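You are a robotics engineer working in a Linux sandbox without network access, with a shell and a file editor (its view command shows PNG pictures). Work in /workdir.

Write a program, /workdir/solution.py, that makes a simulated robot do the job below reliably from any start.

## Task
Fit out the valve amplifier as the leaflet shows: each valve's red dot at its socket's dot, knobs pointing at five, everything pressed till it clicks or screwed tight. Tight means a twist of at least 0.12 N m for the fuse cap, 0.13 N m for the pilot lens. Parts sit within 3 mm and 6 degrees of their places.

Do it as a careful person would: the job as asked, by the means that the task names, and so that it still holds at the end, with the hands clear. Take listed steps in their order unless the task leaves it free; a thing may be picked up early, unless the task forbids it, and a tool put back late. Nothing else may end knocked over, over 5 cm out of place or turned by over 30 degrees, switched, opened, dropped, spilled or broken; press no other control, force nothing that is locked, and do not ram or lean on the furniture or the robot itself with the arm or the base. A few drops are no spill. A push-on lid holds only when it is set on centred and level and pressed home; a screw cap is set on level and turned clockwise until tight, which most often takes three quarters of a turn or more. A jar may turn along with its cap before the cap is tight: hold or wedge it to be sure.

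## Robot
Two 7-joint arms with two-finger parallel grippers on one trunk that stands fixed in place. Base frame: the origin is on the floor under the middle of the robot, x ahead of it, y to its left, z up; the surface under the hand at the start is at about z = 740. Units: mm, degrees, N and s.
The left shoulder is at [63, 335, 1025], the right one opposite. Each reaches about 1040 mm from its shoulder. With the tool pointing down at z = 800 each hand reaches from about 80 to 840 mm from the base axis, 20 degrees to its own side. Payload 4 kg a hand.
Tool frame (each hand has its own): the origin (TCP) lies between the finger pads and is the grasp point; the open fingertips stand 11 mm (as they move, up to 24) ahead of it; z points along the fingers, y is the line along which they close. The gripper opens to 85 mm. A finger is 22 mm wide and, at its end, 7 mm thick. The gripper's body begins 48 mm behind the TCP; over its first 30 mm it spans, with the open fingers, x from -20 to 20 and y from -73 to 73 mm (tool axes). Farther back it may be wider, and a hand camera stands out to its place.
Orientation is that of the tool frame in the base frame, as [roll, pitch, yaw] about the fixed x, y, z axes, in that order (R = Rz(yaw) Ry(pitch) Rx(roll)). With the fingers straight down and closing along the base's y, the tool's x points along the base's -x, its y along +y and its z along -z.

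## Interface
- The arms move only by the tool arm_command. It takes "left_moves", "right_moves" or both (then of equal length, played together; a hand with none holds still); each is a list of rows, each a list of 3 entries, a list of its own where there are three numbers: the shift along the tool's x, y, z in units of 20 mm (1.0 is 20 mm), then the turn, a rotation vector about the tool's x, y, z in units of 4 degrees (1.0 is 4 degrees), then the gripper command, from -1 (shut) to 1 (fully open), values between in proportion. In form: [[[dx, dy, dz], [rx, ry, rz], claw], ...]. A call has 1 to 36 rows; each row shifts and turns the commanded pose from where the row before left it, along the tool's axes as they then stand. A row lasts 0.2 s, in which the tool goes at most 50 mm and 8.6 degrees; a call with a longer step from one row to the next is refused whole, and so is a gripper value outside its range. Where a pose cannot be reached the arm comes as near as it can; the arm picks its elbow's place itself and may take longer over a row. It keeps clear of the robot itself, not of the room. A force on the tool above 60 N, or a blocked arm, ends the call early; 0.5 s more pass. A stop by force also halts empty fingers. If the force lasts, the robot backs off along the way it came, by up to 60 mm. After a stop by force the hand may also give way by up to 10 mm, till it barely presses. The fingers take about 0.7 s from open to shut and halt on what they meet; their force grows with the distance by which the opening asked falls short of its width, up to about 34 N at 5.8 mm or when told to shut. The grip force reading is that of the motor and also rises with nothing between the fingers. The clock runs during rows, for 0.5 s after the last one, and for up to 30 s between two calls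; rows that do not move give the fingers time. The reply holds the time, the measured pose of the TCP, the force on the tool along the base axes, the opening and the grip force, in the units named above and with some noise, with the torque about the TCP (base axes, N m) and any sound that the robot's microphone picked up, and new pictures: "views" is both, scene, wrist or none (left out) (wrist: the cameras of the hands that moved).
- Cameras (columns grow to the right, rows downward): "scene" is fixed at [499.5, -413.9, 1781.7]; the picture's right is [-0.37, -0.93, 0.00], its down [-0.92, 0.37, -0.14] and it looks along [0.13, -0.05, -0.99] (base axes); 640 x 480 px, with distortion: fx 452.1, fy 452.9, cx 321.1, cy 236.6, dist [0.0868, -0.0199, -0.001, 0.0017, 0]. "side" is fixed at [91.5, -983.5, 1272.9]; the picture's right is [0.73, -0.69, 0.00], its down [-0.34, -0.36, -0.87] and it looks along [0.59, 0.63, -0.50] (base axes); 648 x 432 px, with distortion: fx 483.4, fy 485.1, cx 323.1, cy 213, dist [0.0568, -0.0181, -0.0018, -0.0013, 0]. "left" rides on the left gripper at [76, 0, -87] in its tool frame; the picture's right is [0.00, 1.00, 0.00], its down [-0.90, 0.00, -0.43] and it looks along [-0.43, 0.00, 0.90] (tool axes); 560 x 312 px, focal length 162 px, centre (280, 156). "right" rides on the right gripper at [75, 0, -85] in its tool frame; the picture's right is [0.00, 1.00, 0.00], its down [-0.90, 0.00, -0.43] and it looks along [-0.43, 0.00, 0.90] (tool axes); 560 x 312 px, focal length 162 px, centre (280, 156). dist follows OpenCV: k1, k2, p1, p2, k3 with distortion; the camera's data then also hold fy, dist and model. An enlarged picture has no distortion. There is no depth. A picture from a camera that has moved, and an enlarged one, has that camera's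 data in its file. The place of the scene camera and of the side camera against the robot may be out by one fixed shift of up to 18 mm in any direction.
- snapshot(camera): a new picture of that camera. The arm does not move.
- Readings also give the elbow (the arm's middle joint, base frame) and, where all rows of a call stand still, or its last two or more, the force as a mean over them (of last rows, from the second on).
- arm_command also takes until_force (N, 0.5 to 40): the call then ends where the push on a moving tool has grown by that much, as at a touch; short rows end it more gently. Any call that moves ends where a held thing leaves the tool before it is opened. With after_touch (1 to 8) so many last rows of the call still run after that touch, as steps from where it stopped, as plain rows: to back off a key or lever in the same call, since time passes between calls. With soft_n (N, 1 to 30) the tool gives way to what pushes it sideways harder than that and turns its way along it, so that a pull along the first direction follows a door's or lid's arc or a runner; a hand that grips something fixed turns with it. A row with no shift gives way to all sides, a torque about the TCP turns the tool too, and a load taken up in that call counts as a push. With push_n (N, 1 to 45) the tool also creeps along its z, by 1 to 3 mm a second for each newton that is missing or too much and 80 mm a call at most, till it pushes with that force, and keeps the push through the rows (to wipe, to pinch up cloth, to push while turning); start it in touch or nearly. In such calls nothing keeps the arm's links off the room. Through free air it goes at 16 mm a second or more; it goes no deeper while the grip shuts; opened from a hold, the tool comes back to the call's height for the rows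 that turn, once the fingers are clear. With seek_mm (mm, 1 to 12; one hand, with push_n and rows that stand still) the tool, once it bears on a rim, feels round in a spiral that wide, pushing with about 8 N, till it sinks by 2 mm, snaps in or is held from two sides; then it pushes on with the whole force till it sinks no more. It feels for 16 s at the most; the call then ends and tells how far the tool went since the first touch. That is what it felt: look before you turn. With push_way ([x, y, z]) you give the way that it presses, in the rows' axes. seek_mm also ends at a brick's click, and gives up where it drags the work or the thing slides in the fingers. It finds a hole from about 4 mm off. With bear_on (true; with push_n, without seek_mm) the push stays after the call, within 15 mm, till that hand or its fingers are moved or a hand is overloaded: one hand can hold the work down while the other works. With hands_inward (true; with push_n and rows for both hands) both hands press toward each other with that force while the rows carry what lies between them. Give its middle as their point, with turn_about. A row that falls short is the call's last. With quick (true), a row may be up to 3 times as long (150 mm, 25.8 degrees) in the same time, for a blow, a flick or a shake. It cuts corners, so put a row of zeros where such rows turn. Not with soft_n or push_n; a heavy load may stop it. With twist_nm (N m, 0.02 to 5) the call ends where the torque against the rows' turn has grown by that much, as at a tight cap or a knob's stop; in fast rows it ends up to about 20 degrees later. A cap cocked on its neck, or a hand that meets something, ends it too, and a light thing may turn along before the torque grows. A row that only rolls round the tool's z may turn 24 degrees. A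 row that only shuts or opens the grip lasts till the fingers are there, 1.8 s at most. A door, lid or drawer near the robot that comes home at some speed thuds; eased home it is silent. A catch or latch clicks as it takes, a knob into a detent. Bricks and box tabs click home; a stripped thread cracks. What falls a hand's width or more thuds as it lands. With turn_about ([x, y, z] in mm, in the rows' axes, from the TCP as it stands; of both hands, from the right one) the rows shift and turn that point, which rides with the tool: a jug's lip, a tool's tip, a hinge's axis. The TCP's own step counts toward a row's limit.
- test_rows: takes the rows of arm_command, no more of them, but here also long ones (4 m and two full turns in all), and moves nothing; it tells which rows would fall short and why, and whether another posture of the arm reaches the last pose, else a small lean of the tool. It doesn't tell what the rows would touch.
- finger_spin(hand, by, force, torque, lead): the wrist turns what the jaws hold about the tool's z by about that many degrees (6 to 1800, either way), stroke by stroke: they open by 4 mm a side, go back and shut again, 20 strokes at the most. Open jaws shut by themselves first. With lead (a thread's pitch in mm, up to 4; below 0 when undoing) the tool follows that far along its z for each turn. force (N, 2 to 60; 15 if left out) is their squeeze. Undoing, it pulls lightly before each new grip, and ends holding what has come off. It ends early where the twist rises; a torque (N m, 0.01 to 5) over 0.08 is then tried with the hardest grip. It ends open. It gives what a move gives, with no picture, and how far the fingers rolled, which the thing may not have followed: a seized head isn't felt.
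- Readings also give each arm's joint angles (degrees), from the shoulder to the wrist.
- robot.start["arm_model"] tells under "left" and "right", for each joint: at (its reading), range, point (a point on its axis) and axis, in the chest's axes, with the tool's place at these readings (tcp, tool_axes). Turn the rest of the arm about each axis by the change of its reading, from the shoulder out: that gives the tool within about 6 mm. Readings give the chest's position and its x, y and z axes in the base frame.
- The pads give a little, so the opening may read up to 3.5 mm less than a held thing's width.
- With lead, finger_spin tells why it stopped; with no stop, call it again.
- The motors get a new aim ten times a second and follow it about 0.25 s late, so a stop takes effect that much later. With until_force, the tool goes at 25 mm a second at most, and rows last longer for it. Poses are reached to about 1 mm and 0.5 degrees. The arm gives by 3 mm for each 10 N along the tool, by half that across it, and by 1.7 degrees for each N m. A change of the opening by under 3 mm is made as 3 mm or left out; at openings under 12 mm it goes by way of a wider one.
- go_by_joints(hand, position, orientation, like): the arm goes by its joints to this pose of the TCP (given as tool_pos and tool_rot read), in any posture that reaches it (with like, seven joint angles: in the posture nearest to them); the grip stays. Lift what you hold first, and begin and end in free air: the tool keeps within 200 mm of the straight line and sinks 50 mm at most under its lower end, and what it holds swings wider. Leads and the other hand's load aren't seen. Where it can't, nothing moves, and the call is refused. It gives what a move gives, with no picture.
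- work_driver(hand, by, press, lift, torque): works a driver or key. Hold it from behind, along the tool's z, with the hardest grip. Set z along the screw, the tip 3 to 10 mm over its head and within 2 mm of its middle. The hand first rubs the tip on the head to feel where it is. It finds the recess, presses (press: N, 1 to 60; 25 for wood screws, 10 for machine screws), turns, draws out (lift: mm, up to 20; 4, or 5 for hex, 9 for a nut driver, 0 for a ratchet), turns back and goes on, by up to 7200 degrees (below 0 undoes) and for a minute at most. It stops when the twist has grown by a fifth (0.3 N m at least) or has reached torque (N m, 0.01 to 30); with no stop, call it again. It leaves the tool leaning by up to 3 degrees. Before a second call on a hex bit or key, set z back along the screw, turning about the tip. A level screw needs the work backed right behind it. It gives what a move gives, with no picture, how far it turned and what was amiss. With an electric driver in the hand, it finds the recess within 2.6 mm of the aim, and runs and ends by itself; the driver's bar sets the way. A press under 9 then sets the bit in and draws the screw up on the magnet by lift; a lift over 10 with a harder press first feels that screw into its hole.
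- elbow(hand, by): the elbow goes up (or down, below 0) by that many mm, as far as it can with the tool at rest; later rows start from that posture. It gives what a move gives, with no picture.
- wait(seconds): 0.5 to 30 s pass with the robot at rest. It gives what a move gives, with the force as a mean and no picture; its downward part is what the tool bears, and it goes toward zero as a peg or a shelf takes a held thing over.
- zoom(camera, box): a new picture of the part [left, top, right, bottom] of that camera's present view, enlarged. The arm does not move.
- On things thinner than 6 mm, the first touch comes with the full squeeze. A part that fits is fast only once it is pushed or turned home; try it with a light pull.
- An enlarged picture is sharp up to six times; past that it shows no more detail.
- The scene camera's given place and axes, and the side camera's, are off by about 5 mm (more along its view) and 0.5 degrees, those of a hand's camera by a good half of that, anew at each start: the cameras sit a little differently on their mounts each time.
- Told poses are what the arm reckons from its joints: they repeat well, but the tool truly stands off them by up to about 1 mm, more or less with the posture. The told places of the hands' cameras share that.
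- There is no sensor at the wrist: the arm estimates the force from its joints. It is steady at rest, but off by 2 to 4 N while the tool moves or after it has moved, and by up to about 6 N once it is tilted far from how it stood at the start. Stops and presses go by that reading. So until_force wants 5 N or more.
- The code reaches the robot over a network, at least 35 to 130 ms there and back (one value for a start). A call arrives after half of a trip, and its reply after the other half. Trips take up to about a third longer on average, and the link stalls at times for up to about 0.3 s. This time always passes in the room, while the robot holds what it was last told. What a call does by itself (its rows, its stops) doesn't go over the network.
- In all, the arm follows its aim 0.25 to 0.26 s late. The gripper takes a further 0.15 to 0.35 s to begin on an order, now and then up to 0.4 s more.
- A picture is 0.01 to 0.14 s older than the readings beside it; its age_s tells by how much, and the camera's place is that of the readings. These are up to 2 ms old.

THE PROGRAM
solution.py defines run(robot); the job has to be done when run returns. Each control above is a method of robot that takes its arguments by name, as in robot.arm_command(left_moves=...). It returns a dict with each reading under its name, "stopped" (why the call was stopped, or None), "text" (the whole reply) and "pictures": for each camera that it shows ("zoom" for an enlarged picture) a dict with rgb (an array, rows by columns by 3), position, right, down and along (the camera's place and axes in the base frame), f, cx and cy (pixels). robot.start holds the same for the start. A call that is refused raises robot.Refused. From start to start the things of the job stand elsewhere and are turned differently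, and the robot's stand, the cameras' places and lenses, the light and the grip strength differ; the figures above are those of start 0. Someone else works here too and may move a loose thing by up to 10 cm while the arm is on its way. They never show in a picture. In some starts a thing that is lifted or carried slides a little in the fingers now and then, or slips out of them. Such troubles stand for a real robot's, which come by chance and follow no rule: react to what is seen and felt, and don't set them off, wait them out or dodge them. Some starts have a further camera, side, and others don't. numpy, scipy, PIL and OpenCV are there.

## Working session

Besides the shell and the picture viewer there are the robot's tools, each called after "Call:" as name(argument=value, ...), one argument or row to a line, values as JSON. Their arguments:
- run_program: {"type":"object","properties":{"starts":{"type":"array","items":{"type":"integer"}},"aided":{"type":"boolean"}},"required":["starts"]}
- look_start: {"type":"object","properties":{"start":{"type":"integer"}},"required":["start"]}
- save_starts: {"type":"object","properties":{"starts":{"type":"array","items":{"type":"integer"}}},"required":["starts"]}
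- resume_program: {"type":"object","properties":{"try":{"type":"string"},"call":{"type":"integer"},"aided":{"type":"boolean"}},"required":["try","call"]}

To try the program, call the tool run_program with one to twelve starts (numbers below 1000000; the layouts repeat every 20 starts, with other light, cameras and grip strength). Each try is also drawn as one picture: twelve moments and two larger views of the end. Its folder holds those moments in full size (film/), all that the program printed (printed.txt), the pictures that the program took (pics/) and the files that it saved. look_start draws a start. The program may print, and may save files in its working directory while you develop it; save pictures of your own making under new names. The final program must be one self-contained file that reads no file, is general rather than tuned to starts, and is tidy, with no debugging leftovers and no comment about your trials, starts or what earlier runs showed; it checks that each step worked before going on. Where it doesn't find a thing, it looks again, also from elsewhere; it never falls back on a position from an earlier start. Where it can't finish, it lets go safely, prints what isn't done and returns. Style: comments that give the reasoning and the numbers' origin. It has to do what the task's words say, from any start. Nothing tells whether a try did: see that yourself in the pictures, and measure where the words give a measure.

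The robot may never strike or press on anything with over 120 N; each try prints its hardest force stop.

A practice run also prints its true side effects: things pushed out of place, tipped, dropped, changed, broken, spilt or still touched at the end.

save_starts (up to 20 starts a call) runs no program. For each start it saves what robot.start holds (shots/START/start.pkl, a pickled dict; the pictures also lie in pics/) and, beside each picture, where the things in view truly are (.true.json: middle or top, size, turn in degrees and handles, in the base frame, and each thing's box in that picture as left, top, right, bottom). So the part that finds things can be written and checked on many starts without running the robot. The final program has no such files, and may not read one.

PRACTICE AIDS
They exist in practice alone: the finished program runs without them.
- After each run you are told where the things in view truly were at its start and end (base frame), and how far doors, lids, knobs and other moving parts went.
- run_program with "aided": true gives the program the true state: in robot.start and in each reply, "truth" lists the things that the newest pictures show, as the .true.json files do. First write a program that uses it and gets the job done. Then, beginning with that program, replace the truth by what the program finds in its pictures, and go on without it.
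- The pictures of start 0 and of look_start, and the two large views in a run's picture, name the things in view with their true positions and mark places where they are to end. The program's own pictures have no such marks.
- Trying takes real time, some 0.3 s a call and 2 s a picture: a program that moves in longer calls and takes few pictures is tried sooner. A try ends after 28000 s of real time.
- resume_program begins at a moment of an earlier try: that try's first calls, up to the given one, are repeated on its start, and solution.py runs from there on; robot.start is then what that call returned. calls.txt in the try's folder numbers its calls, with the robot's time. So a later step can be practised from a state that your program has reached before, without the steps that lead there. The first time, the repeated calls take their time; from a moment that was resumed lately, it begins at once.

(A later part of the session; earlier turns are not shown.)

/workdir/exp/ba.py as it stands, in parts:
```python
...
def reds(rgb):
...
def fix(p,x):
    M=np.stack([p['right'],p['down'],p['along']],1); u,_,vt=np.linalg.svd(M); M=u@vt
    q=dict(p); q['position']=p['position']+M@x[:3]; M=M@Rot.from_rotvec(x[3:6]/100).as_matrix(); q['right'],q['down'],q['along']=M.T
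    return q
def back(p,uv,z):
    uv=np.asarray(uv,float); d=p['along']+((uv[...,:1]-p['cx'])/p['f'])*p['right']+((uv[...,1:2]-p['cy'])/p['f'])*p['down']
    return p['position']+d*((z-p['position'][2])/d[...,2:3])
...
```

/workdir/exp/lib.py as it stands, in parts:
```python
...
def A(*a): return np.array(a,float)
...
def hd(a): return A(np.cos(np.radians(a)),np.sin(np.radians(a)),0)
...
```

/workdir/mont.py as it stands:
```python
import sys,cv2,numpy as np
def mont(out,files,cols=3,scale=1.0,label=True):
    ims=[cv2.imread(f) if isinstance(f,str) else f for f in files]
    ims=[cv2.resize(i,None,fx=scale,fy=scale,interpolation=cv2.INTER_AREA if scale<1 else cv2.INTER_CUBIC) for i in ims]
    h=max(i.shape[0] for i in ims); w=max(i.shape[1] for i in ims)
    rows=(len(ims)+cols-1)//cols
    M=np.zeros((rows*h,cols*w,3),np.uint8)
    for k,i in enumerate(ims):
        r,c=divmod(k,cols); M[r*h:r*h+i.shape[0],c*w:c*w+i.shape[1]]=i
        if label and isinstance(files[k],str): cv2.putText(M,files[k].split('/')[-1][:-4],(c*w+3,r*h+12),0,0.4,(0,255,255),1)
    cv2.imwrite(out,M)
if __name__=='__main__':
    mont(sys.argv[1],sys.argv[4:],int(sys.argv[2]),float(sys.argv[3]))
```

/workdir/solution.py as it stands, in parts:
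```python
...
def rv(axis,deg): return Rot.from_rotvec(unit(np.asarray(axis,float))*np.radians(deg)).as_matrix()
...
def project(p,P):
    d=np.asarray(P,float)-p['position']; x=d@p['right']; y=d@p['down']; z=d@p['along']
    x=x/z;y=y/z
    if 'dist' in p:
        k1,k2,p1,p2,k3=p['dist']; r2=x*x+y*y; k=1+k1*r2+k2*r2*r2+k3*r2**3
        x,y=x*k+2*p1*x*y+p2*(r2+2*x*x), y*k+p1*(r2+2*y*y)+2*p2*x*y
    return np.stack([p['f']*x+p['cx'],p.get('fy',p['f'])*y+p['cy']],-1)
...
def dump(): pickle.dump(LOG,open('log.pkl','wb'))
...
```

Call:
run_program(
  starts=[130,131,132,133,134,135,136,137,138,139],
  aided=true,
)

```text
start 130: the program ran to its end; ended at 155 s after 111 calls; force stops 0; side effects: none; picture: runs/016_start130/film.png
truly, at the start (base frame, mm): pilot bulb middle [794.0, -811.0, 752.0], turned 144.0 degrees; guard rail middle [782.0, -196.0, 814.0], turned -6.0 degrees; guard rail middle [830.0, -201.0, 814.0], turned -6.0 degrees; rectifier valve middle [705.0, -189.0, 791.0], turned -65.0 degrees; power valve middle [667.0, -113.0, 756.0], turned 100.0 degrees; power valve middle [475.0, -199.0, 756.0], turned -22.0 degrees; preamp valve middle [705.0, -245.0, 782.0], turned -120.0 degrees; shield can middle [507.0, -299.0, 754.0], turned -144.0 degrees; preamp valve middle [645.0, -245.0, 782.0], turned -45.0 degrees; shield can middle [599.0, -320.0, 754.0], turned -45.0 degrees; preamp valve middle [471.0, -263.0, 750.0], turned -56.0 degrees; shield can middle [594.0, -394.0, 754.0], turned -2.0 degrees; pointer knob middle [478.0, -410.0, 750.0], turned 132.0 degrees; pointer knob middle [514.0, -484.0, 750.0], turned 156.0 degrees; pointer knob middle [429.0, -541.0, 750.0], turned -121.0 degrees; fuse cap middle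 [487.0, -582.0, 750.0], turned 157.0 degrees
truly, at the end (base frame, mm): pilot bulb middle [794.0, -811.0, 752.0], turned 144.0 degrees; guard rail middle [782.0, -196.0, 814.0], turned -6.0 degrees; guard rail middle [830.0, -201.0, 814.0], turned -6.0 degrees; rectifier valve middle [705.0, -189.0, 791.0], turned -65.0 degrees; power valve middle [667.0, -113.0, 756.0], turned 100.0 degrees; power valve middle [475.0, -199.0, 756.0], turned -22.0 degrees; preamp valve middle [705.0, -245.0, 782.0], turned -120.0 degrees; shield can middle [507.0, -299.0, 754.0], turned -144.0 degrees; preamp valve middle [645.0, -245.0, 782.0], turned -45.0 degrees; shield can middle [599.0, -320.0, 754.0], turned -45.0 degrees; preamp valve middle [471.0, -263.0, 750.0], turned -56.0 degrees; shield can middle [594.0, -394.0, 754.0], turned -2.0 degrees; pointer knob middle [478.0, -410.0, 750.0], turned 132.0 degrees; pointer knob middle [514.0, -484.0, 750.0], turned 156.0 degrees; pointer knob middle [429.0, -541.0, 750.0], turned -121.0 degrees; fuse cap middle [487.0, -582.0, 750.0], turned 157.0 degrees

start 131: the program ran to its end; ended at 155 s after 111 calls; force stops 0; side effects: none; picture: runs/016_start131/film.png
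truly, at the start (base frame, mm): pilot bulb middle [614.0, -609.0, 752.0], turned -99.0 degrees; guard rail middle [781.0, -177.0, 814.0], turned -13.0 degrees; guard rail middle [828.0, -187.0, 814.0], turned -13.0 degrees; rectifier valve middle [662.0, -169.0, 791.0], turned -76.0 degrees; power valve middle [603.0, -158.0, 798.0], turned -141.0 degrees; power valve middle [544.0, -146.0, 798.0], turned -41.0 degrees; preamp valve middle [705.0, -231.0, 750.0], turned -15.0 degrees; shield can middle [566.0, -322.0, 754.0], turned 131.0 degrees; preamp valve middle [592.0, -213.0, 782.0], turned -56.0 degrees; shield can middle [446.0, -594.0, 754.0], turned 109.0 degrees; preamp valve middle [494.0, -158.0, 750.0], turned -27.0 degrees; shield can middle [457.0, -346.0, 754.0], turned 155.0 degrees; pointer knob middle [450.0, -482.0, 750.0], turned 73.0 degrees; pointer knob middle [531.0, -592.0, 750.0], turned 44.0 degrees; pointer knob middle [577.0, -730.0, 750.0], turned -104.0 degrees; fuse cap middle [544.0, -493.0, 750.0], turned -61.0 degrees
truly, at the end (base frame, mm): pilot bulb middle [614.0, -609.0, 752.0], turned -99.0 degrees; guard rail middle [781.0, -177.0, 814.0], turned -13.0 degrees; guard rail middle [828.0, -187.0, 814.0], turned -13.0 degrees; rectifier valve middle [662.0, -169.0, 791.0], turned -76.0 degrees; power valve middle [603.0, -158.0, 798.0], turned -141.0 degrees; power valve middle [544.0, -146.0, 798.0], turned -41.0 degrees; preamp valve middle [705.0, -231.0, 750.0], turned -15.0 degrees; shield can middle [566.0, -322.0, 754.0], turned 131.0 degrees; preamp valve middle [592.0, -213.0, 782.0], turned -56.0 degrees; shield can middle [446.0, -594.0, 754.0], turned 109.0 degrees; preamp valve middle [494.0, -158.0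, 750.0], turned -27.0 degrees; shield can middle [457.0, -346.0, 754.0], turned 155.0 degrees; pointer knob middle [450.0, -482.0, 750.0], turned 73.0 degrees; pointer knob middle [531.0, -592.0, 750.0], turned 44.0 degrees; pointer knob middle [577.0, -730.0, 750.0], turned -104.0 degrees; fuse cap middle [544.0, -493.0, 750.0], turned -61.0 degrees

start 132: the program ran to its end; ended at 149 s after 107 calls; force stops 0; side effects: none; picture: runs/016_start132/film.png
truly, at the start (base frame, mm): glass fuse middle [610.0, -735.0, 760.0], turned -106.0 degrees; pilot bulb middle [451.0, -473.0, 752.0], turned 17.0 degrees; guard rail middle [756.0, -219.0, 814.0], turned 22.0 degrees; guard rail middle [800.0, -201.0, 814.0], turned 22.0 degrees; rectifier valve middle [641.0, -133.0, 759.0], turned 71.0 degrees; power valve middle [590.0, -184.0, 798.0], turned -146.0 degrees; power valve middle [533.0, -168.0, 798.0], turned -46.0 degrees; preamp valve middle [679.0, -248.0, 750.0], turned -20.0 degrees; shield can middle [578.0, -366.0, 754.0], turned -159.0 degrees; preamp valve middle [575.0, -238.0, 782.0], turned -61.0 degrees; shield can middle [512.0, -486.0, 754.0], turned 20.0 degrees; preamp valve middle [459.0, -211.0, 750.0], turned 142.0 degrees; shield can middle [496.0, -393.0, 754.0], turned -142.0 degrees; pointer knob middle [593.0, -520.0, 750.0], turned -127.0 degrees; pointer knob middle [572.0, -626.0, 750.0], turned 19.0 degrees; pointer knob middle [456.0, -617.0, 750.0], turned 155.0 degrees
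truly, at the end (base frame, mm): glass fuse middle [610.0, -735.0, 760.0], turned -106.0 degrees; pilot bulb middle [451.0, -473.0, 752.0], turned 17.0 degrees; guard rail middle [756.0, -219.0, 814.0], turned 22.0 degrees; guard rail middle [800.0, -201.0, 814.0], turned 22.0 degrees; rectifier valve middle [641.0, -133.0, 759.0], turned 71.0 degrees; power valve middle [590.0, -184.0, 798.0], turned -146.0 degrees; power valve middle [533.0, -168.0, 798.0], turned -46.0 degrees; preamp valve middle [679.0, -248.0, 750.0], turned -20.0 degrees; shield can middle [578.0, -366.0, 754.0], turned -159.0 degrees; preamp valve middle [575.0, -238.0, 782.0], turned -61.0 degrees; shield can middle [512.0, -486.0, 754.0], turned 20.0 degrees; preamp valve middle [459.0, -211.0, 750.0], turned 142.0 degrees; shield can middle [496.0, -393.0, 754.0], turned -142.0 degrees; pointer knob middle [593.0, -520.0, 750.0], turned -127.0 degrees; pointer knob middle [572.0, -626.0, 750.0], turned 19.0 degrees; pointer knob middle [456.0, -617.0, 750.0], turned 155.0 degrees

start 133: the program ran to its end; ended at 168 s after 111 calls; force stops 0; side effects: none; picture: runs/016_start133/film.png
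truly, at the start (base frame, mm): pilot bulb middle [475.0, -761.0, 752.0], turned 37.0 degrees; guard rail middle [792.0, -222.0, 814.0], turned 0.0 degrees; guard rail middle [840.0, -222.0, 814.0], turned 0.0 degrees; rectifier valve middle [688.0, -108.0, 756.0], turned -174.0 degrees; power valve middle [657.0, -93.0, 756.0], turned 174.0 degrees; power valve middle [539.0, -112.0, 756.0], turned -142.0 degrees; preamp valve middle [749.0, -243.0, 750.0], turned -12.0 degrees; shield can middle [457.0, -182.0, 754.0], turned -81.0 degrees; preamp valve middle [645.0, -245.0, 782.0], turned -45.0 degrees; shield can middle [470.0, -403.0, 754.0], turned -169.0 degrees; preamp valve middle [521.0, -258.0, 750.0], turned 152.0 degrees; shield can middle [574.0, -315.0, 754.0], turned -60.0 degrees; pointer knob middle [579.0, -382.0, 750.0], turned 66.0 degrees; pointer knob middle [544.0, -546.0, 750.0], turned 146.0 degrees; pointer knob middle [473.0, -541.0, 750.0], turned -44.0 degrees; fuse cap middle [555.0, -429.0, 750.0], turned -16.0 degrees
truly, at the end (base frame, mm): pilot bulb middle [475.0, -761.0, 752.0], turned 37.0 degrees; guard rail middle [792.0, -222.0, 814.0], turned 0.0 degrees; guard rail middle [840.0, -222.0, 814.0], turned 0.0 degrees; rectifier valve middle [688.0, -108.0, 756.0], turned -174.0 degrees; power valve middle [657.0, -93.0, 756.0], turned 174.0 degrees; power valve middle [539.0, -112.0, 756.0], turned -142.0 degrees; preamp valve middle [749.0, -243.0, 750.0], turned -12.0 degrees; shield can middle [457.0, -182.0, 754.0], turned -81.0 degrees; preamp valve middle [645.0, -245.0, 782.0], turned -45.0 degrees; shield can middle [470.0, -403.0, 754.0], turned -169.0 degrees; preamp valve middle [521.0, -258.0, 750.0],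 turned 152.0 degrees; shield can middle [574.0, -315.0, 754.0], turned -60.0 degrees; pointer knob middle [579.0, -382.0, 750.0], turned 66.0 degrees; pointer knob middle [544.0, -546.0, 750.0], turned 146.0 degrees; pointer knob middle [473.0, -541.0, 750.0], turned -44.0 degrees; fuse cap middle [555.0, -429.0, 750.0], turned -16.0 degrees

start 134: the program ran to its end; ended at 148 s after 111 calls; force stops 0; side effects: none; picture: runs/016_start134/film.png
truly, at the start (base frame, mm): pilot bulb middle [719.0, -804.0, 752.0], turned -178.0 degrees; guard rail middle [793.0, -168.0, 814.0], turned -7.0 degrees; guard rail middle [840.0, -174.0, 814.0], turned -7.0 degrees; rectifier valve middle [705.0, -189.0, 791.0], turned -65.0 degrees; power valve middle [661.0, -116.0, 756.0], turned -30.0 degrees; power valve middle [503.0, -183.0, 756.0], turned -36.0 degrees; preamp valve middle [705.0, -245.0, 782.0], turned -120.0 degrees; shield can middle [540.0, -306.0, 754.0], turned -47.0 degrees; preamp valve middle [645.0, -245.0, 782.0], turned -45.0 degrees; shield can middle [480.0, -377.0, 754.0], turned -9.0 degrees; preamp valve middle [597.0, -289.0, 750.0], turned -98.0 degrees; shield can middle [591.0, -426.0, 754.0], turned 75.0 degrees; pointer knob middle [602.0, -561.0, 750.0], turned -154.0 degrees; pointer knob middle [467.0, -564.0, 750.0], turned -32.0 degrees; pointer knob middle [575.0, -618.0, 750.0], turned -157.0 degrees; fuse cap middle [446.0, -777.0, 750.0], turned 122.0 degrees
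truly, at the end (base frame, mm): pilot bulb middle [719.0, -804.0, 752.0], turned -178.0 degrees; guard rail middle [793.0, -168.0, 814.0], turned -7.0 degrees; guard rail middle [840.0, -174.0, 814.0], turned -7.0 degrees; rectifier valve middle [705.0, -189.0, 791.0], turned -65.0 degrees; power valve middle [661.0, -116.0, 756.0], turned -30.0 degrees; power valve middle [503.0, -183.0, 756.0], turned -36.0 degrees; preamp valve middle [705.0, -245.0, 782.0], turned -120.0 degrees; shield can middle [540.0, -306.0, 754.0], turned -47.0 degrees; preamp valve middle [645.0, -245.0, 782.0], turned -45.0 degrees; shield can middle [480.0, -377.0, 754.0], turned -9.0 degrees; preamp valve middle [597.0, -289.0, 750.0], turned -98.0 degrees; shield can middle [591.0, -426.0, 754.0], turned 75.0 degrees; pointer knob middle [602.0, -561.0, 750.0], turned -154.0 degrees; pointer knob middle [467.0, -564.0, 750.0], turned -32.0 degrees; pointer knob middle [575.0, -618.0, 750.0], turned -157.0 degrees; fuse cap middle [446.0, -777.0, 750.0], turned 122.0 degrees

start 135: the program ran to its end; ended at 154 s after 111 calls; force stops 0; side effects: none; picture: runs/016_start135/film.png
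truly, at the start (base frame, mm): pilot bulb middle [564.0, -792.0, 752.0], turned 118.0 degrees; guard rail middle [796.0, -223.0, 814.0], turned 2.0 degrees; guard rail middle [844.0, -221.0, 814.0], turned 2.0 degrees; rectifier valve middle [722.0, -147.0, 791.0], turned -67.0 degrees; power valve middle [662.0, -145.0, 798.0], turned -132.0 degrees; power valve middle [476.0, -177.0, 756.0], turned 26.0 degrees; preamp valve middle [720.0, -203.0, 782.0], turned -122.0 degrees; shield can middle [428.0, -313.0, 754.0], turned -51.0 degrees; preamp valve middle [629.0, -295.0, 750.0], turned -78.0 degrees; shield can middle [478.0, -591.0, 754.0], turned -157.0 degrees; preamp valve middle [531.0, -336.0, 750.0], turned 108.0 degrees; shield can middle [592.0, -572.0, 754.0], turned -82.0 degrees; pointer knob middle [446.0, -465.0, 750.0], turned 128.0 degrees; pointer knob middle [554.0, -638.0, 750.0], turned -10.0 degrees; pointer knob middle [562.0, -726.0, 750.0], turned -153.0 degrees; fuse cap middle [635.0, -716.0, 750.0], turned 133.0 degrees
truly, at the end (base frame, mm): pilot bulb middle [564.0, -792.0, 752.0], turned 118.0 degrees; guard rail middle [796.0, -223.0, 814.0], turned 2.0 degrees; guard rail middle [844.0, -221.0, 814.0], turned 2.0 degrees; rectifier valve middle [722.0, -147.0, 791.0], turned -67.0 degrees; power valve middle [662.0, -145.0, 798.0], turned -132.0 degrees; power valve middle [476.0, -177.0, 756.0], turned 26.0 degrees; preamp valve middle [720.0, -203.0, 782.0], turned -122.0 degrees; shield can middle [428.0, -313.0, 754.0], turned -51.0 degrees; preamp valve middle [629.0, -295.0, 750.0], turned -78.0 degrees; shield can middle [478.0, -591.0, 754.0], turned -157.0 degrees; preamp valve middle [531.0, -336.0, 750.0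], turned 108.0 degrees; shield can middle [592.0, -572.0, 754.0], turned -82.0 degrees; pointer knob middle [446.0, -465.0, 750.0], turned 128.0 degrees; pointer knob middle [554.0, -638.0, 750.0], turned -10.0 degrees; pointer knob middle [562.0, -726.0, 750.0], turned -153.0 degrees; fuse cap middle [635.0, -716.0, 750.0], turned 133.0 degrees

start 136: the program ran to its end; ended at 155 s after 107 calls; force stops 0; side effects: none; picture: runs/016_start136/film.png
truly, at the start (base frame, mm): glass fuse middle [619.0, -723.0, 760.0], turned -104.0 degrees; pilot bulb middle [584.0, -857.0, 752.0], turned -58.0 degrees; guard rail middle [797.0, -176.0, 814.0], turned 2.0 degrees; guard rail middle [845.0, -174.0, 814.0], turned 2.0 degrees; rectifier valve middle [705.0, -189.0, 791.0], turned -65.0 degrees; power valve middle [656.0, -112.0, 756.0], turned 131.0 degrees; power valve middle [470.0, -145.0, 756.0], turned 40.0 degrees; preamp valve middle [703.0, -286.0, 750.0], turned 81.0 degrees; shield can middle [410.0, -390.0, 754.0], turned 170.0 degrees; preamp valve middle [645.0, -245.0, 782.0], turned -45.0 degrees; shield can middle [742.0, -126.0, 754.0], turned 128.0 degrees; preamp valve middle [541.0, -226.0, 750.0], turned 1.0 degrees; shield can middle [602.0, -323.0, 754.0], turned 52.0 degrees; pointer knob middle [493.0, -489.0, 750.0], turned 27.0 degrees; pointer knob middle [553.0, -509.0, 750.0], turned -119.0 degrees; pointer knob middle [480.0, -617.0, 750.0], turned 80.0 degrees
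truly, at the end (base frame, mm): glass fuse middle [619.0, -723.0, 760.0], turned -104.0 degrees; pilot bulb middle [584.0, -857.0, 752.0], turned -58.0 degrees; guard rail middle [796.0, -180.0, 814.0], turned 3.0 degrees; guard rail middle [844.0, -177.0, 814.0], turned 3.0 degrees; rectifier valve middle [705.0, -189.0, 791.0], turned -65.0 degrees; power valve middle [656.0, -112.0, 756.0], turned 131.0 degrees; power valve middle [470.0, -145.0, 756.0], turned 40.0 degrees; preamp valve middle [703.0, -286.0, 750.0], turned 81.0 degrees; shield can middle [410.0, -390.0, 754.0], turned 170.0 degrees; preamp valve middle [645.0, -245.0, 782.0], turned -45.0 degrees; shield can middle [742.0, -126.0, 754.0], turned 128.0 degrees; preamp valve middle [541.0, -226.0, 750.0], turned 1.0 degrees; shield can middle [602.0, -323.0, 754.0], turned 52.0 degrees; pointer knob middle [493.0, -489.0, 750.0], turned 27.0 degrees; pointer knob middle [553.0, -509.0, 750.0], turned -119.0 degrees; pointer knob middle [480.0, -617.0, 750.0], turned 80.0 degrees

start 137: the program ran to its end; ended at 154 s after 107 calls; force stops 0; side effects: none; picture: runs/016_start137/film.png
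truly, at the start (base frame, mm): glass fuse middle [619.0, -713.0, 760.0], turned -108.0 degrees; pilot bulb middle [469.0, -665.0, 752.0], turned -127.0 degrees; guard rail middle [798.0, -203.0, 814.0], turned 14.0 degrees; guard rail middle [845.0, -191.0, 814.0], turned 14.0 degrees; rectifier valve middle [721.0, -141.0, 783.0], turned -121.0 degrees; power valve middle [646.0, -124.0, 756.0], turned -111.0 degrees; power valve middle [422.0, -264.0, 756.0], turned 7.0 degrees; preamp valve middle [712.0, -259.0, 782.0], turned -121.0 degrees; shield can middle [529.0, -469.0, 754.0], turned -23.0 degrees; preamp valve middle [652.0, -258.0, 782.0], turned -46.0 degrees; shield can middle [502.0, -393.0, 754.0], turned 21.0 degrees; preamp valve middle [592.0, -257.0, 782.0], turned -76.0 degrees; shield can middle [573.0, -345.0, 754.0], turned -83.0 degrees; pointer knob middle [561.0, -531.0, 750.0], turned 176.0 degrees; pointer knob middle [571.0, -599.0, 750.0], turned 100.0 degrees; pointer knob middle [462.0, -514.0, 750.0], turned 12.0 degrees
truly, at the end (base frame, mm): glass fuse middle [619.0, -713.0, 760.0], turned -108.0 degrees; pilot bulb middle [469.0, -665.0, 752.0], turned -127.0 degrees; guard rail middle [798.0, -203.0, 814.0], turned 14.0 degrees; guard rail middle [845.0, -191.0, 814.0], turned 14.0 degrees; rectifier valve middle [721.0, -141.0, 783.0], turned -121.0 degrees; power valve middle [646.0, -124.0, 756.0], turned -111.0 degrees; power valve middle [422.0, -264.0, 756.0], turned 7.0 degrees; preamp valve middle [712.0, -259.0, 782.0], turned -121.0 degrees; shield can middle [529.0, -469.0, 754.0], turned -23.0 degrees; preamp valve middle [652.0, -258.0, 782.0], turned -46.0 degrees; shield can middle [502.0, -393.0,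 754.0], turned 21.0 degrees; preamp valve middle [592.0, -257.0, 782.0], turned -76.0 degrees; shield can middle [573.0, -345.0, 754.0], turned -83.0 degrees; pointer knob middle [561.0, -531.0, 750.0], turned 176.0 degrees; pointer knob middle [571.0, -599.0, 750.0], turned 100.0 degrees; pointer knob middle [462.0, -514.0, 750.0], turned 12.0 degrees

start 138: the program ran to its end; ended at 150 s after 107 calls; force stops 0; side effects: none; picture: runs/016_start138/film.png
truly, at the start (base frame, mm): glass fuse middle [739.0, -792.0, 760.0], turned -116.0 degrees; pilot bulb middle [607.0, -469.0, 752.0], turned -131.0 degrees; guard rail middle [791.0, -210.0, 814.0], turned 0.0 degrees; guard rail middle [839.0, -210.0, 814.0], turned 0.0 degrees; rectifier valve middle [730.0, -139.0, 756.0], turned -99.0 degrees; power valve middle [636.0, -85.0, 756.0], turned -14.0 degrees; power valve middle [567.0, -109.0, 756.0], turned -33.0 degrees; preamp valve middle [705.0, -245.0, 782.0], turned -120.0 degrees; shield can middle [562.0, -411.0, 754.0], turned -18.0 degrees; preamp valve middle [645.0, -245.0, 782.0], turned -45.0 degrees; shield can middle [505.0, -526.0, 754.0], turned -99.0 degrees; preamp valve middle [497.0, -203.0, 750.0], turned 152.0 degrees; shield can middle [463.0, -416.0, 754.0], turned 39.0 degrees; pointer knob middle [560.0, -530.0, 750.0], turned 43.0 degrees; pointer knob middle [594.0, -587.0, 750.0], turned 100.0 degrees; pointer knob middle [573.0, -727.0, 750.0], turned -32.0 degrees
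truly, at the end (base frame, mm): glass fuse middle [739.0, -792.0, 760.0], turned -116.0 degrees; pilot bulb middle [607.0, -469.0, 752.0], turned -131.0 degrees; guard rail middle [791.0, -210.0, 814.0], turned 0.0 degrees; guard rail middle [839.0, -210.0, 814.0], turned 0.0 degrees; rectifier valve middle [730.0, -139.0, 756.0], turned -99.0 degrees; power valve middle [636.0, -85.0, 756.0], turned -14.0 degrees; power valve middle [567.0, -109.0, 756.0], turned -33.0 degrees; preamp valve middle [705.0, -245.0, 782.0], turned -120.0 degrees; shield can middle [562.0, -411.0, 754.0], turned -18.0 degrees; preamp valve middle [645.0, -245.0, 782.0], turned -45.0 degrees; shield can middle [505.0, -526.0, 754.0], turned -99.0 degrees; preamp valve middle [497.0, -203.0, 750.0], turned 152.0 degrees; shield can middle [463.0, -416.0, 754.0], turned 39.0 degrees; pointer knob middle [560.0, -530.0, 750.0], turned 43.0 degrees; pointer knob middle [594.0, -587.0, 750.0], turned 100.0 degrees; pointer knob middle [573.0, -727.0, 750.0], turned -32.0 degrees

start 139: the program ran to its end; ended at 153 s after 111 calls; force stops 0; side effects: none; picture: runs/016_start139/film.png
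truly, at the start (base frame, mm): pilot bulb middle [769.0, -845.0, 752.0], turned -135.0 degrees; guard rail middle [791.0, -180.0, 814.0], turned 2.0 degrees; guard rail middle [839.0, -178.0, 814.0], turned 2.0 degrees; rectifier valve middle [709.0, -151.0, 791.0], turned -65.0 degrees; power valve middle [649.0, -151.0, 798.0], turned -130.0 degrees; power valve middle [505.0, -233.0, 756.0], turned -179.0 degrees; preamp valve middle [710.0, -207.0, 782.0], turned -120.0 degrees; shield can middle [430.0, -452.0, 754.0], turned -7.0 degrees; preamp valve middle [650.0, -207.0, 782.0], turned -45.0 degrees; shield can middle [472.0, -358.0, 754.0], turned 6.0 degrees; preamp valve middle [592.0, -265.0, 750.0], turned -169.0 degrees; shield can middle [542.0, -417.0, 754.0], turned 111.0 degrees; pointer knob middle [549.0, -525.0, 750.0], turned -44.0 degrees; pointer knob middle [569.0, -653.0, 750.0], turned -34.0 degrees; pointer knob middle [433.0, -658.0, 750.0], turned 103.0 degrees; fuse cap middle [597.0, -581.0, 750.0], turned 127.0 degrees
truly, at the end (base frame, mm): pilot bulb middle [769.0, -845.0, 752.0], turned -135.0 degrees; guard rail middle [791.0, -180.0, 814.0], turned 2.0 degrees; guard rail middle [839.0, -178.0, 814.0], turned 2.0 degrees; rectifier valve middle [709.0, -151.0, 791.0], turned -65.0 degrees; power valve middle [649.0, -151.0, 798.0], turned -130.0 degrees; power valve middle [505.0, -233.0, 756.0], turned -179.0 degrees; preamp valve middle [710.0, -207.0, 782.0], turned -120.0 degrees; shield can middle [430.0, -452.0, 754.0], turned -7.0 degrees; preamp valve middle [650.0, -207.0, 782.0], turned -45.0 degrees; shield can middle [472.0, -358.0, 754.0], turned 6.0 degrees; preamp valve middle [592.0, -265.0, 750.0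], turned -169.0 degrees; shield can middle [542.0, -417.0, 754.0], turned 111.0 degrees; pointer knob middle [549.0, -525.0, 750.0], turned -44.0 degrees; pointer knob middle [569.0, -653.0, 750.0], turned -34.0 degrees; pointer knob middle [433.0, -658.0, 750.0], turned 103.0 degrees; fuse cap middle [597.0, -581.0, 750.0], turned 127.0 degrees
```

```bash
cd /workdir
mkdir -p src dev && cat > src/10_base.py <<'E'
UP = np.array([0.0, 0.0, 1.0])


class Trouble(Exception):
    """A step did not work; the caller looks again and tries once more."""


def vec(*values):
    return np.array(values, float)


def unit(v):
    return v / (np.linalg.norm(v, axis=-1, keepdims=True) + 1e-12)


def turn(axis, degrees):
    return Rotation.from_rotvec(unit(np.asarray(axis, float)) * np.radians(degrees)).as_matrix()


def level(azimuth):
    """The level unit vector (or vectors) with this azimuth."""
    a = np.radians(azimuth)
    return np.stack([np.cos(a), np.sin(a), 0 * a], -1)


def azimuth_of(v):
    return np.degrees(np.arctan2(v[1], v[0]))


def wrap(degrees, about=0.0):
    return (degrees - about + 180) % 360 - 180 + about


def angle_between(a, b):
    return np.degrees(np.arccos(np.clip(unit(a) @ unit(b), -1, 1)))


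def grid(*ranges):
    """All combinations of the given values, one to a row."""
    return np.stack(np.meshgrid(*ranges, indexing="ij"), -1).reshape(-1, len(ranges)).astype(float)


def attitude(heading, pitch=0.0, roll=0.0):
    """The tool's axes. With pitch and roll zero the fingers point down and the camera is on the
    side of `heading`. Pitch swings the fingers toward that side and keeps the closing line level;
    roll tips the closing line."""
    return turn(UP, heading) @ turn([1, 0, 0], roll) @ turn([0, 1, 0], -pitch) @ np.diag([1.0, -1.0, -1.0])


def angles_of(axes):
    """Heading, pitch and roll: the inverse of attitude()."""
    heading = azimuth_of(axes[:, 1]) + 90
    roll = -np.degrees(np.arcsin(np.clip(axes[2, 1], -1, 1)))
    fingers = (turn(UP, heading) @ turn([1, 0, 0], roll)).T @ axes[:, 2]
    return vec(wrap(heading), np.degrees(np.arctan2(fingers[0], -fingers[2])), roll)
E
cat > dev/data.py <<'E'
import sys,glob,pickle,numpy as np,cv2
sys.path.insert(0,'/workdir'); sys.path.insert(0,'/workdir/exp')
from mont import mont
np.set_printoptions(precision=2,suppress=True,linewidth=200)
def load(i):
    L=pickle.load(open(glob.glob(f'/workdir/runs/01[56]_start{120+i}/log.pkl')[0],'rb')); T=L.pop(); return L,T
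E
cat > dev/cal0.py <<'E'
from data import *
from ba import *
DOTS=np.array([(-26,20),(-26,-32),(-26,-84),(29.5,47),(29.5,-4),(29.5,-55)],float)
out={}
for i in range(20):
    L,T=load(i); P=[p for p in L if p['tag'].startswith(('cal','survey'))]
    D=np.c_[DOTS+[740,-490],np.full(6,793.5)]
    obs=[]
    for k,p in enumerate(P):
        for u in reds(p['rgb']):
            d=np.linalg.norm(back(p,u[:2],790)-D,axis=1)
            if d.min()<16: obs.append((k,d.argmin(),u[:2]+.5))
    def pts(x): return np.c_[DOTS,np.zeros(6)]@rv(UP,x[9]).T+x[6:9]
    def res(x):
        C=[fix(p,x) for p in P]; Q=pts(x)
        return np.concatenate([(project(C[k],Q[j])-u)/C[k]['f']*np.linalg.norm(Q[j]-C[k]['position']) for k,j,u in obs])
    s=least_squares(res,np.r_[np.zeros(6),740,-490,793.5,0],loss='soft_l1',f_scale=0.3)
    r=s.fun.reshape(-1,2)
    print(i,s.x,len(obs),r.std().round(2)); out[i]=s.x
pickle.dump(out,open('/workdir/dev/cal.pkl','wb'))
E
cd dev && python3 cal0.py
```

```text
0 [   3.22   -0.03   -1.26   -0.07   -0.2     0.31  739.27 -490.59  793.27    0.02] 46 0.1
1 [   1.05    2.16    2.4    -0.14    0.25    0.04  740.34 -490.57  793.96   -0.1 ] 45 0.29
2 [  -1.44    1.78    6.31    0.67    0.21   -0.6   740.85 -490.79  790.59    0.01] 45 0.39
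3 [  -1.21    0.51   -0.4    -0.48    0.05    0.33  739.94 -489.64  793.02    0.03] 45 0.53
4 [  -0.13   -0.43    1.06    0.23    0.22   -0.54  739.25 -489.27  794.06    0.07] 45 0.27
5 [  -1.03    0.79   -2.14    0.21   -0.1    -0.05  740.13 -489.7   792.64   -0.06] 45 0.16
6 [   1.06   -0.61   -1.48   -0.05    0.21    0.09  739.71 -489.97  793.53   -0.02] 46 0.21
7 [   0.1     2.81    5.25   -0.02   -0.08   -0.39  739.54 -490.09  793.18    0.06] 45 0.22
8 [  -1.2     0.88   -1.53    0.17   -0.16   -0.6   739.6  -489.13  792.96    0.11] 45 0.31
9 [   0.85   -0.17    0.2    -0.15    0.06   -0.45  740.56 -490.94  793.52   -0.08] 45 0.32
10 [  -0.03    0.57    3.83   -0.05   -0.83    0.82  740.07 -490.06  791.2    -0.05] 45 0.3
11 [   0.06   -0.21    2.22    0.14    0.54    0.54  740.69 -490.83  792.07   -0.14] 46 0.31
12 [   0.25   -1.17   -4.83    0.77   -0.48   -0.08  740.19 -490.09  793.36   -0.05] 45 0.33
13 [  -1.42   -1.03   -0.92    0.27    0.51    0.29  739.84 -489.11  793.57    0.08] 45 0.1
14 [   1.8     0.2     1.21   -0.22   -0.45   -0.07  739.92 -490.61  793.23    0.07] 45 0.62
15 [  -2.21   -2.24   -2.5    -0.43   -0.19    0.35  740.1  -490.47  793.11   -0.05] 45 0.48
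16 [   0.4     1.66   -0.03   -0.11   -0.58    0.53  740.28 -488.65  794.64   -0.02] 46 0.31
17 [  -1.48   -1.36    5.1    -0.18   -0.68    0.37  740.69 -489.49  792.7     0.05] 45 0.16
18 [   0.02    2.99   -4.13    0.9    -0.79   -0.05  740.25 -488.71  793.51    0.05] 46 0.35
19 [   1.2     3.4    -0.68   -0.29   -0.01    0.25  739.77 -489.7   794.65   -0.  ] 46 0.25
```

```bash
cd /workdir/dev && cat > cal1.py <<'E'
from data import *
from ba import *
DOTS=np.array([(-26,20),(-26,-32),(-26,-84),(29.5,47),(29.5,-4),(29.5,-55)],float)
for i in (2,3,14,15,10,0):
    L,T=load(i); P=[p for p in L if p['tag'].startswith(('cal','survey'))]
    D=np.c_[DOTS+[740,-490],np.full(6,793.5)]
    obs=[]
    for k,p in enumerate(P):
        for u in reds(p['rgb']):
            d=np.linalg.norm(back(p,u[:2],790)-D,axis=1)
            if d.min()<16: obs.append((k,d.argmin(),u[:2]+.5))
    def pts(x): return np.c_[DOTS,np.zeros(6)]@rv(UP,x[9]).T+x[6:9]
    for use in (0,1):
      def res(x):
        C=[fix(p,x) for p in P]; Q=pts(x)
        for c in C: c['f']=c['f']*(1+use*x[10]/100); c.pop('fy',None)
        return np.concatenate([(project(C[k],Q[j])-u)/C[k]['f']*np.linalg.norm(Q[j]-C[k]['position']) for k,j,u in obs])
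      s=least_squares(res,np.r_[np.zeros(6),740,-490,793.5,0,0],loss='soft_l1',f_scale=0.3)
      r=s.fun.reshape(-1,2); ks=np.array([o[0] for o in obs])
      print(i,s.x,len(obs),r.std().round(2))
      if not use: print('   ',[(P[k]['tag'],r[ks==k].mean(0).round(1).tolist(),r[ks==k].std(0).max().round(1)) for k in sorted(set(ks))])
print({k:v for k,v in P[0].items() if k not in('rgb','truth')})
E
python3 cal1.py | sed 's/np.float64//g'
```

```text
2 [  -1.44    1.78    6.31    0.67    0.21   -0.6   740.85 -490.79  790.59    0.01    0.  ] 45 0.39
    [('survey-750', [-0.2, -0.0], (0.2)), ('survey-470', [0.5, 0.7], (0.0)), ('survey-470', [0.1, 0.6], (0.1)), ('survey-190', [0.2, -0.1], (0.3)), ('cal0', [-0.2, -0.2], (0.2)), ('cal1', [0.9, 0.1], (0.1)), ('cal2', [0.1, -0.2], (0.1)), ('cal3', [0.0, 0.0], (0.1)), ('cal4', [-0.9, 0.1], (0.2))]
2 [  -1.38    1.55    7.07    0.57    0.2    -0.61  740.82 -490.79  790.84    0.02   -0.33] 45 0.38
3 [  -1.21    0.51   -0.4    -0.48    0.05    0.33  739.94 -489.64  793.02    0.03    0.  ] 45 0.53
    [('survey-750', [-0.4, 0.0], (0.1)), ('survey-470', [2.1, 0.5], (0.0)), ('survey-470', [0.6, 0.3], (0.1)), ('survey-190', [0.1, -0.0], (0.1)), ('cal0', [1.1, -0.1], (0.3)), ('cal1', [-0.0, -0.2], (0.3)), ('cal2', [-0.0, -0.0], (0.2)), ('cal3', [-0.9, -0.2], (0.5)), ('cal4', [-0.0, 0.1], (0.2))]
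3 [  -1.12   -0.05    2.8    -0.7     0.03    0.32  739.89 -489.67  793.6     0.05   -1.14] 45 0.46
14 [   1.8     0.2     1.21   -0.22   -0.45   -0.07  739.92 -490.61  793.23    0.07    0.  ] 45 0.62
    [('survey-750', [-0.1, -0.1], (0.1)), ('survey-470', [2.9, 1.1], (0.0)), ('survey-470', [1.5, 0.4], (0.1)), ('survey-190', [-0.2, -0.1], (0.2)), ('cal0', [0.1, -0.0], (0.1)), ('cal1', [-0.0, 0.1], (0.0)), ('cal2', [0.1, 0.0], (0.1)), ('cal3', [-1.5, -0.1], (0.1)), ('cal4', [0.1, 0.0], (0.1))]
14 [   1.8     0.18    1.32   -0.22   -0.45   -0.07  739.92 -490.61  793.24    0.07   -0.04] 45 0.62
15 [  -2.21   -2.24   -2.5    -0.43   -0.19    0.35  740.1  -490.47  793.11   -0.05    0.  ] 45 0.48
    [('survey-750', [-0.6, 0.1], (0.1)), ('survey-470', [2.8, 1.2], (0.0)), ('survey-470', [0.5, 0.0], (0.1)), ('survey-190', [0.1, 0.1], (0.1)), ('cal0', [0.5, -0.5], (0.2)), ('cal1', [0.1, -0.0], (0.2)), ('cal2', [0.0, -0.1], (0.2)), ('cal3', [-0.7, 0.0], (0.4)), ('cal4', [-0.1, 0.1], (0.2))]
15 [  -2.1    -2.68    0.41   -0.61   -0.22    0.33  740.08 -490.47  793.57   -0.02   -1.01] 45 0.44
10 [  -0.03    0.57    3.83   -0.05   -0.83    0.82  740.07 -490.06  791.2    -0.05    0.  ] 45 0.3
    [('survey-750', [-0.1, 0.0], (0.2)), ('survey-470', [0.3, 0.0], (0.0)), ('survey-470', [0.2, 0.0], (0.0)), ('survey-190', [-0.0, 0.0], (0.1)), ('cal0', [0.2, 0.1], (0.1)), ('cal1', [0.2, -0.3], (0.0)), ('cal2', [-0.3, -0.1], (0.0)), ('cal3', [0.2, 0.3], (0.1)), ('cal4', [-0.9, -0.2], (0.1))]
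10 [  -0.03    0.57    3.82   -0.05   -0.83    0.82  740.07 -490.06  791.2    -0.05    0.  ] 45 0.3
0 [   3.22   -0.03   -1.26   -0.07   -0.2     0.31  739.27 -490.59  793.27    0.02    0.  ] 46 0.1
    [('survey-750', [-0.0, 0.0], (0.0)), ('survey-470', [0.0, -0.2], (0.0)), ('survey-470', [0.1, -0.1], (0.0)), ('survey-190', [-0.0, 0.0], (0.1)), ('cal0', [0.1, -0.0], (0.0)), ('cal1', [0.1, 0.1], (0.0)), ('cal2', [0.1, -0.0], (0.0)), ('cal3', [-0.2, -0.1], (0.0)), ('cal4', [-0.1, 0.1], (0.0))]
0 [   3.23   -0.08   -1.02   -0.09   -0.2     0.31  739.27 -490.59  793.33    0.02   -0.09] 46 0.1
{'position': array([ 599.2, -750.1, 1220.2]), 'right': array([ 0., -1., -0.]), 'down': array([-0.99, -0.  ,  0.16]), 'along': array([-0.16,  0.  , -0.99]), 'f': 533.7, 'cx': 560.0, 'cy': 487.6, 'age_s': 0.029, 'tag': 'survey-750', 'box': [110, 8, 280, 102.7], 'tp': array([ 550.9, -749.3, 1115.9]), 'tR': array([[ 0.96,  0.01,  0.28],
       [ 0.01, -1.  ,  0.01],
       [ 0.28, -0.01, -0.96]]), 'w': 85.3}
```

```bash
cd /workdir/dev && cat > prof.py <<'E'
from data import *
from ba import *
cal=pickle.load(open('cal.pkl','rb'))
def crop(p,c,ax,s=0.2,H=24,W=62):
    a=np.arange(-W,W,s); b=np.arange(-H,H,s); Aa,B=np.meshgrid(a,b)
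    side=unit(np.cross(ax,p['position']-c))
    P=c+Aa[...,None]*ax+B[...,None]*side
    uv=(project(p,P)-.5).astype(np.float32); im=cv2.remap(p['rgb'],uv[...,0],uv[...,1],cv2.INTER_CUBIC)[:,:,::-1].copy()
    for t in range(-60,61,5):
        x=int((t+W)/s); cv2.line(im,(x,0),(x,12 if t%10==0 else 6),(0,255,255),1)
        if t%10==0: cv2.putText(im,str(t),(x-8,24),0,.35,(0,255,255))
    for t in range(-20,21,5):
        y=int((t+H)/s); cv2.line(im,(0,y),(12 if t%10==0 else 6,y),(0,255,255),1)
    return im
ims=[]
for i,names in ((0,('power','preamp')),(5,('rect','power','preamp')),(13,('rect','power','preamp')),(6,('rect',))):
    L,T=load(i); done=set()
    for p in L:
        t=p.get('thing')
        if t and p['tag'].startswith('close0') and t['tilt']>60:
            for n in names:
                if n in t['name'] and n not in done:
                    done.add(n); print(i,t); ims.append(crop(fix(p,cal[i]),A(*t['centre']),hd(t['yaw']+90)))
L,T=load(0)
for p in L:
    t=p.get('thing')
    if t and 'lens' in t['name'] and p['tag'].startswith('close0'): ims.append(crop(fix(p,cal[0]),A(598.2,-675.2,749.5),hd(-119)))
    if t and 'can' in t['name'] and p['tag'].startswith('close0') and abs(t['centre'][0]-535)<3: ims.append(crop(fix(p,cal[0]),A(*t['centre']),hd(-17)))
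mont('/workdir/v/a.png',ims,3)
E
python3 prof.py
```

```text
0 {'name': 'preamp valve', 'centre': [522.0, -233.0, 750.0], 'size': [21.0, 21.0, 56.0], 'yaw': 163.0, 'tilt': 91, 'foot_top_z': [736.0, 764.0]}
0 {'name': 'power valve', 'centre': [488.0, -140.0, 756.0], 'size': [33.0, 33.0, 100.0], 'yaw': 52.0, 'tilt': 92, 'foot_top_z': [733.0, 779.0]}
5 {'name': 'preamp valve', 'centre': [426.0, -348.0, 750.0], 'size': [21.0, 21.0, 56.0], 'yaw': 65.0, 'tilt': 91, 'foot_top_z': [736.0, 764.0]}
5 {'name': 'power valve', 'centre': [481.0, -315.0, 756.0], 'size': [33.0, 33.0, 100.0], 'yaw': -3.0, 'tilt': 92, 'foot_top_z': [733.0, 779.0]}
5 {'name': 'rectifier valve', 'centre': [674.0, -107.0, 756.0], 'size': [33.0, 33.0, 86.0], 'yaw': -8.0, 'tilt': 94, 'foot_top_z': [731.0, 780.0]}
13 {'name': 'preamp valve', 'centre': [521.0, -258.0, 750.0], 'size': [21.0, 21.0, 56.0], 'yaw': 152.0, 'tilt': 91, 'foot_top_z': [736.0, 764.0]}
13 {'name': 'power valve', 'centre': [539.0, -112.0, 756.0], 'size': [33.0, 33.0, 100.0], 'yaw': -142.0, 'tilt': 92, 'foot_top_z': [733.0, 779.0]}
13 {'name': 'rectifier valve', 'centre': [688.0, -108.0, 756.0], 'size': [33.0, 33.0, 86.0], 'yaw': -174.0, 'tilt': 94, 'foot_top_z': [731.0, 780.0]}
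6 {'name': 'rectifier valve', 'centre': [716.0, -98.0, 756.0], 'size': [33.0, 33.0, 86.0], 'yaw': 63.0, 'tilt': 94, 'foot_top_z': [731.0, 780.0]}
```

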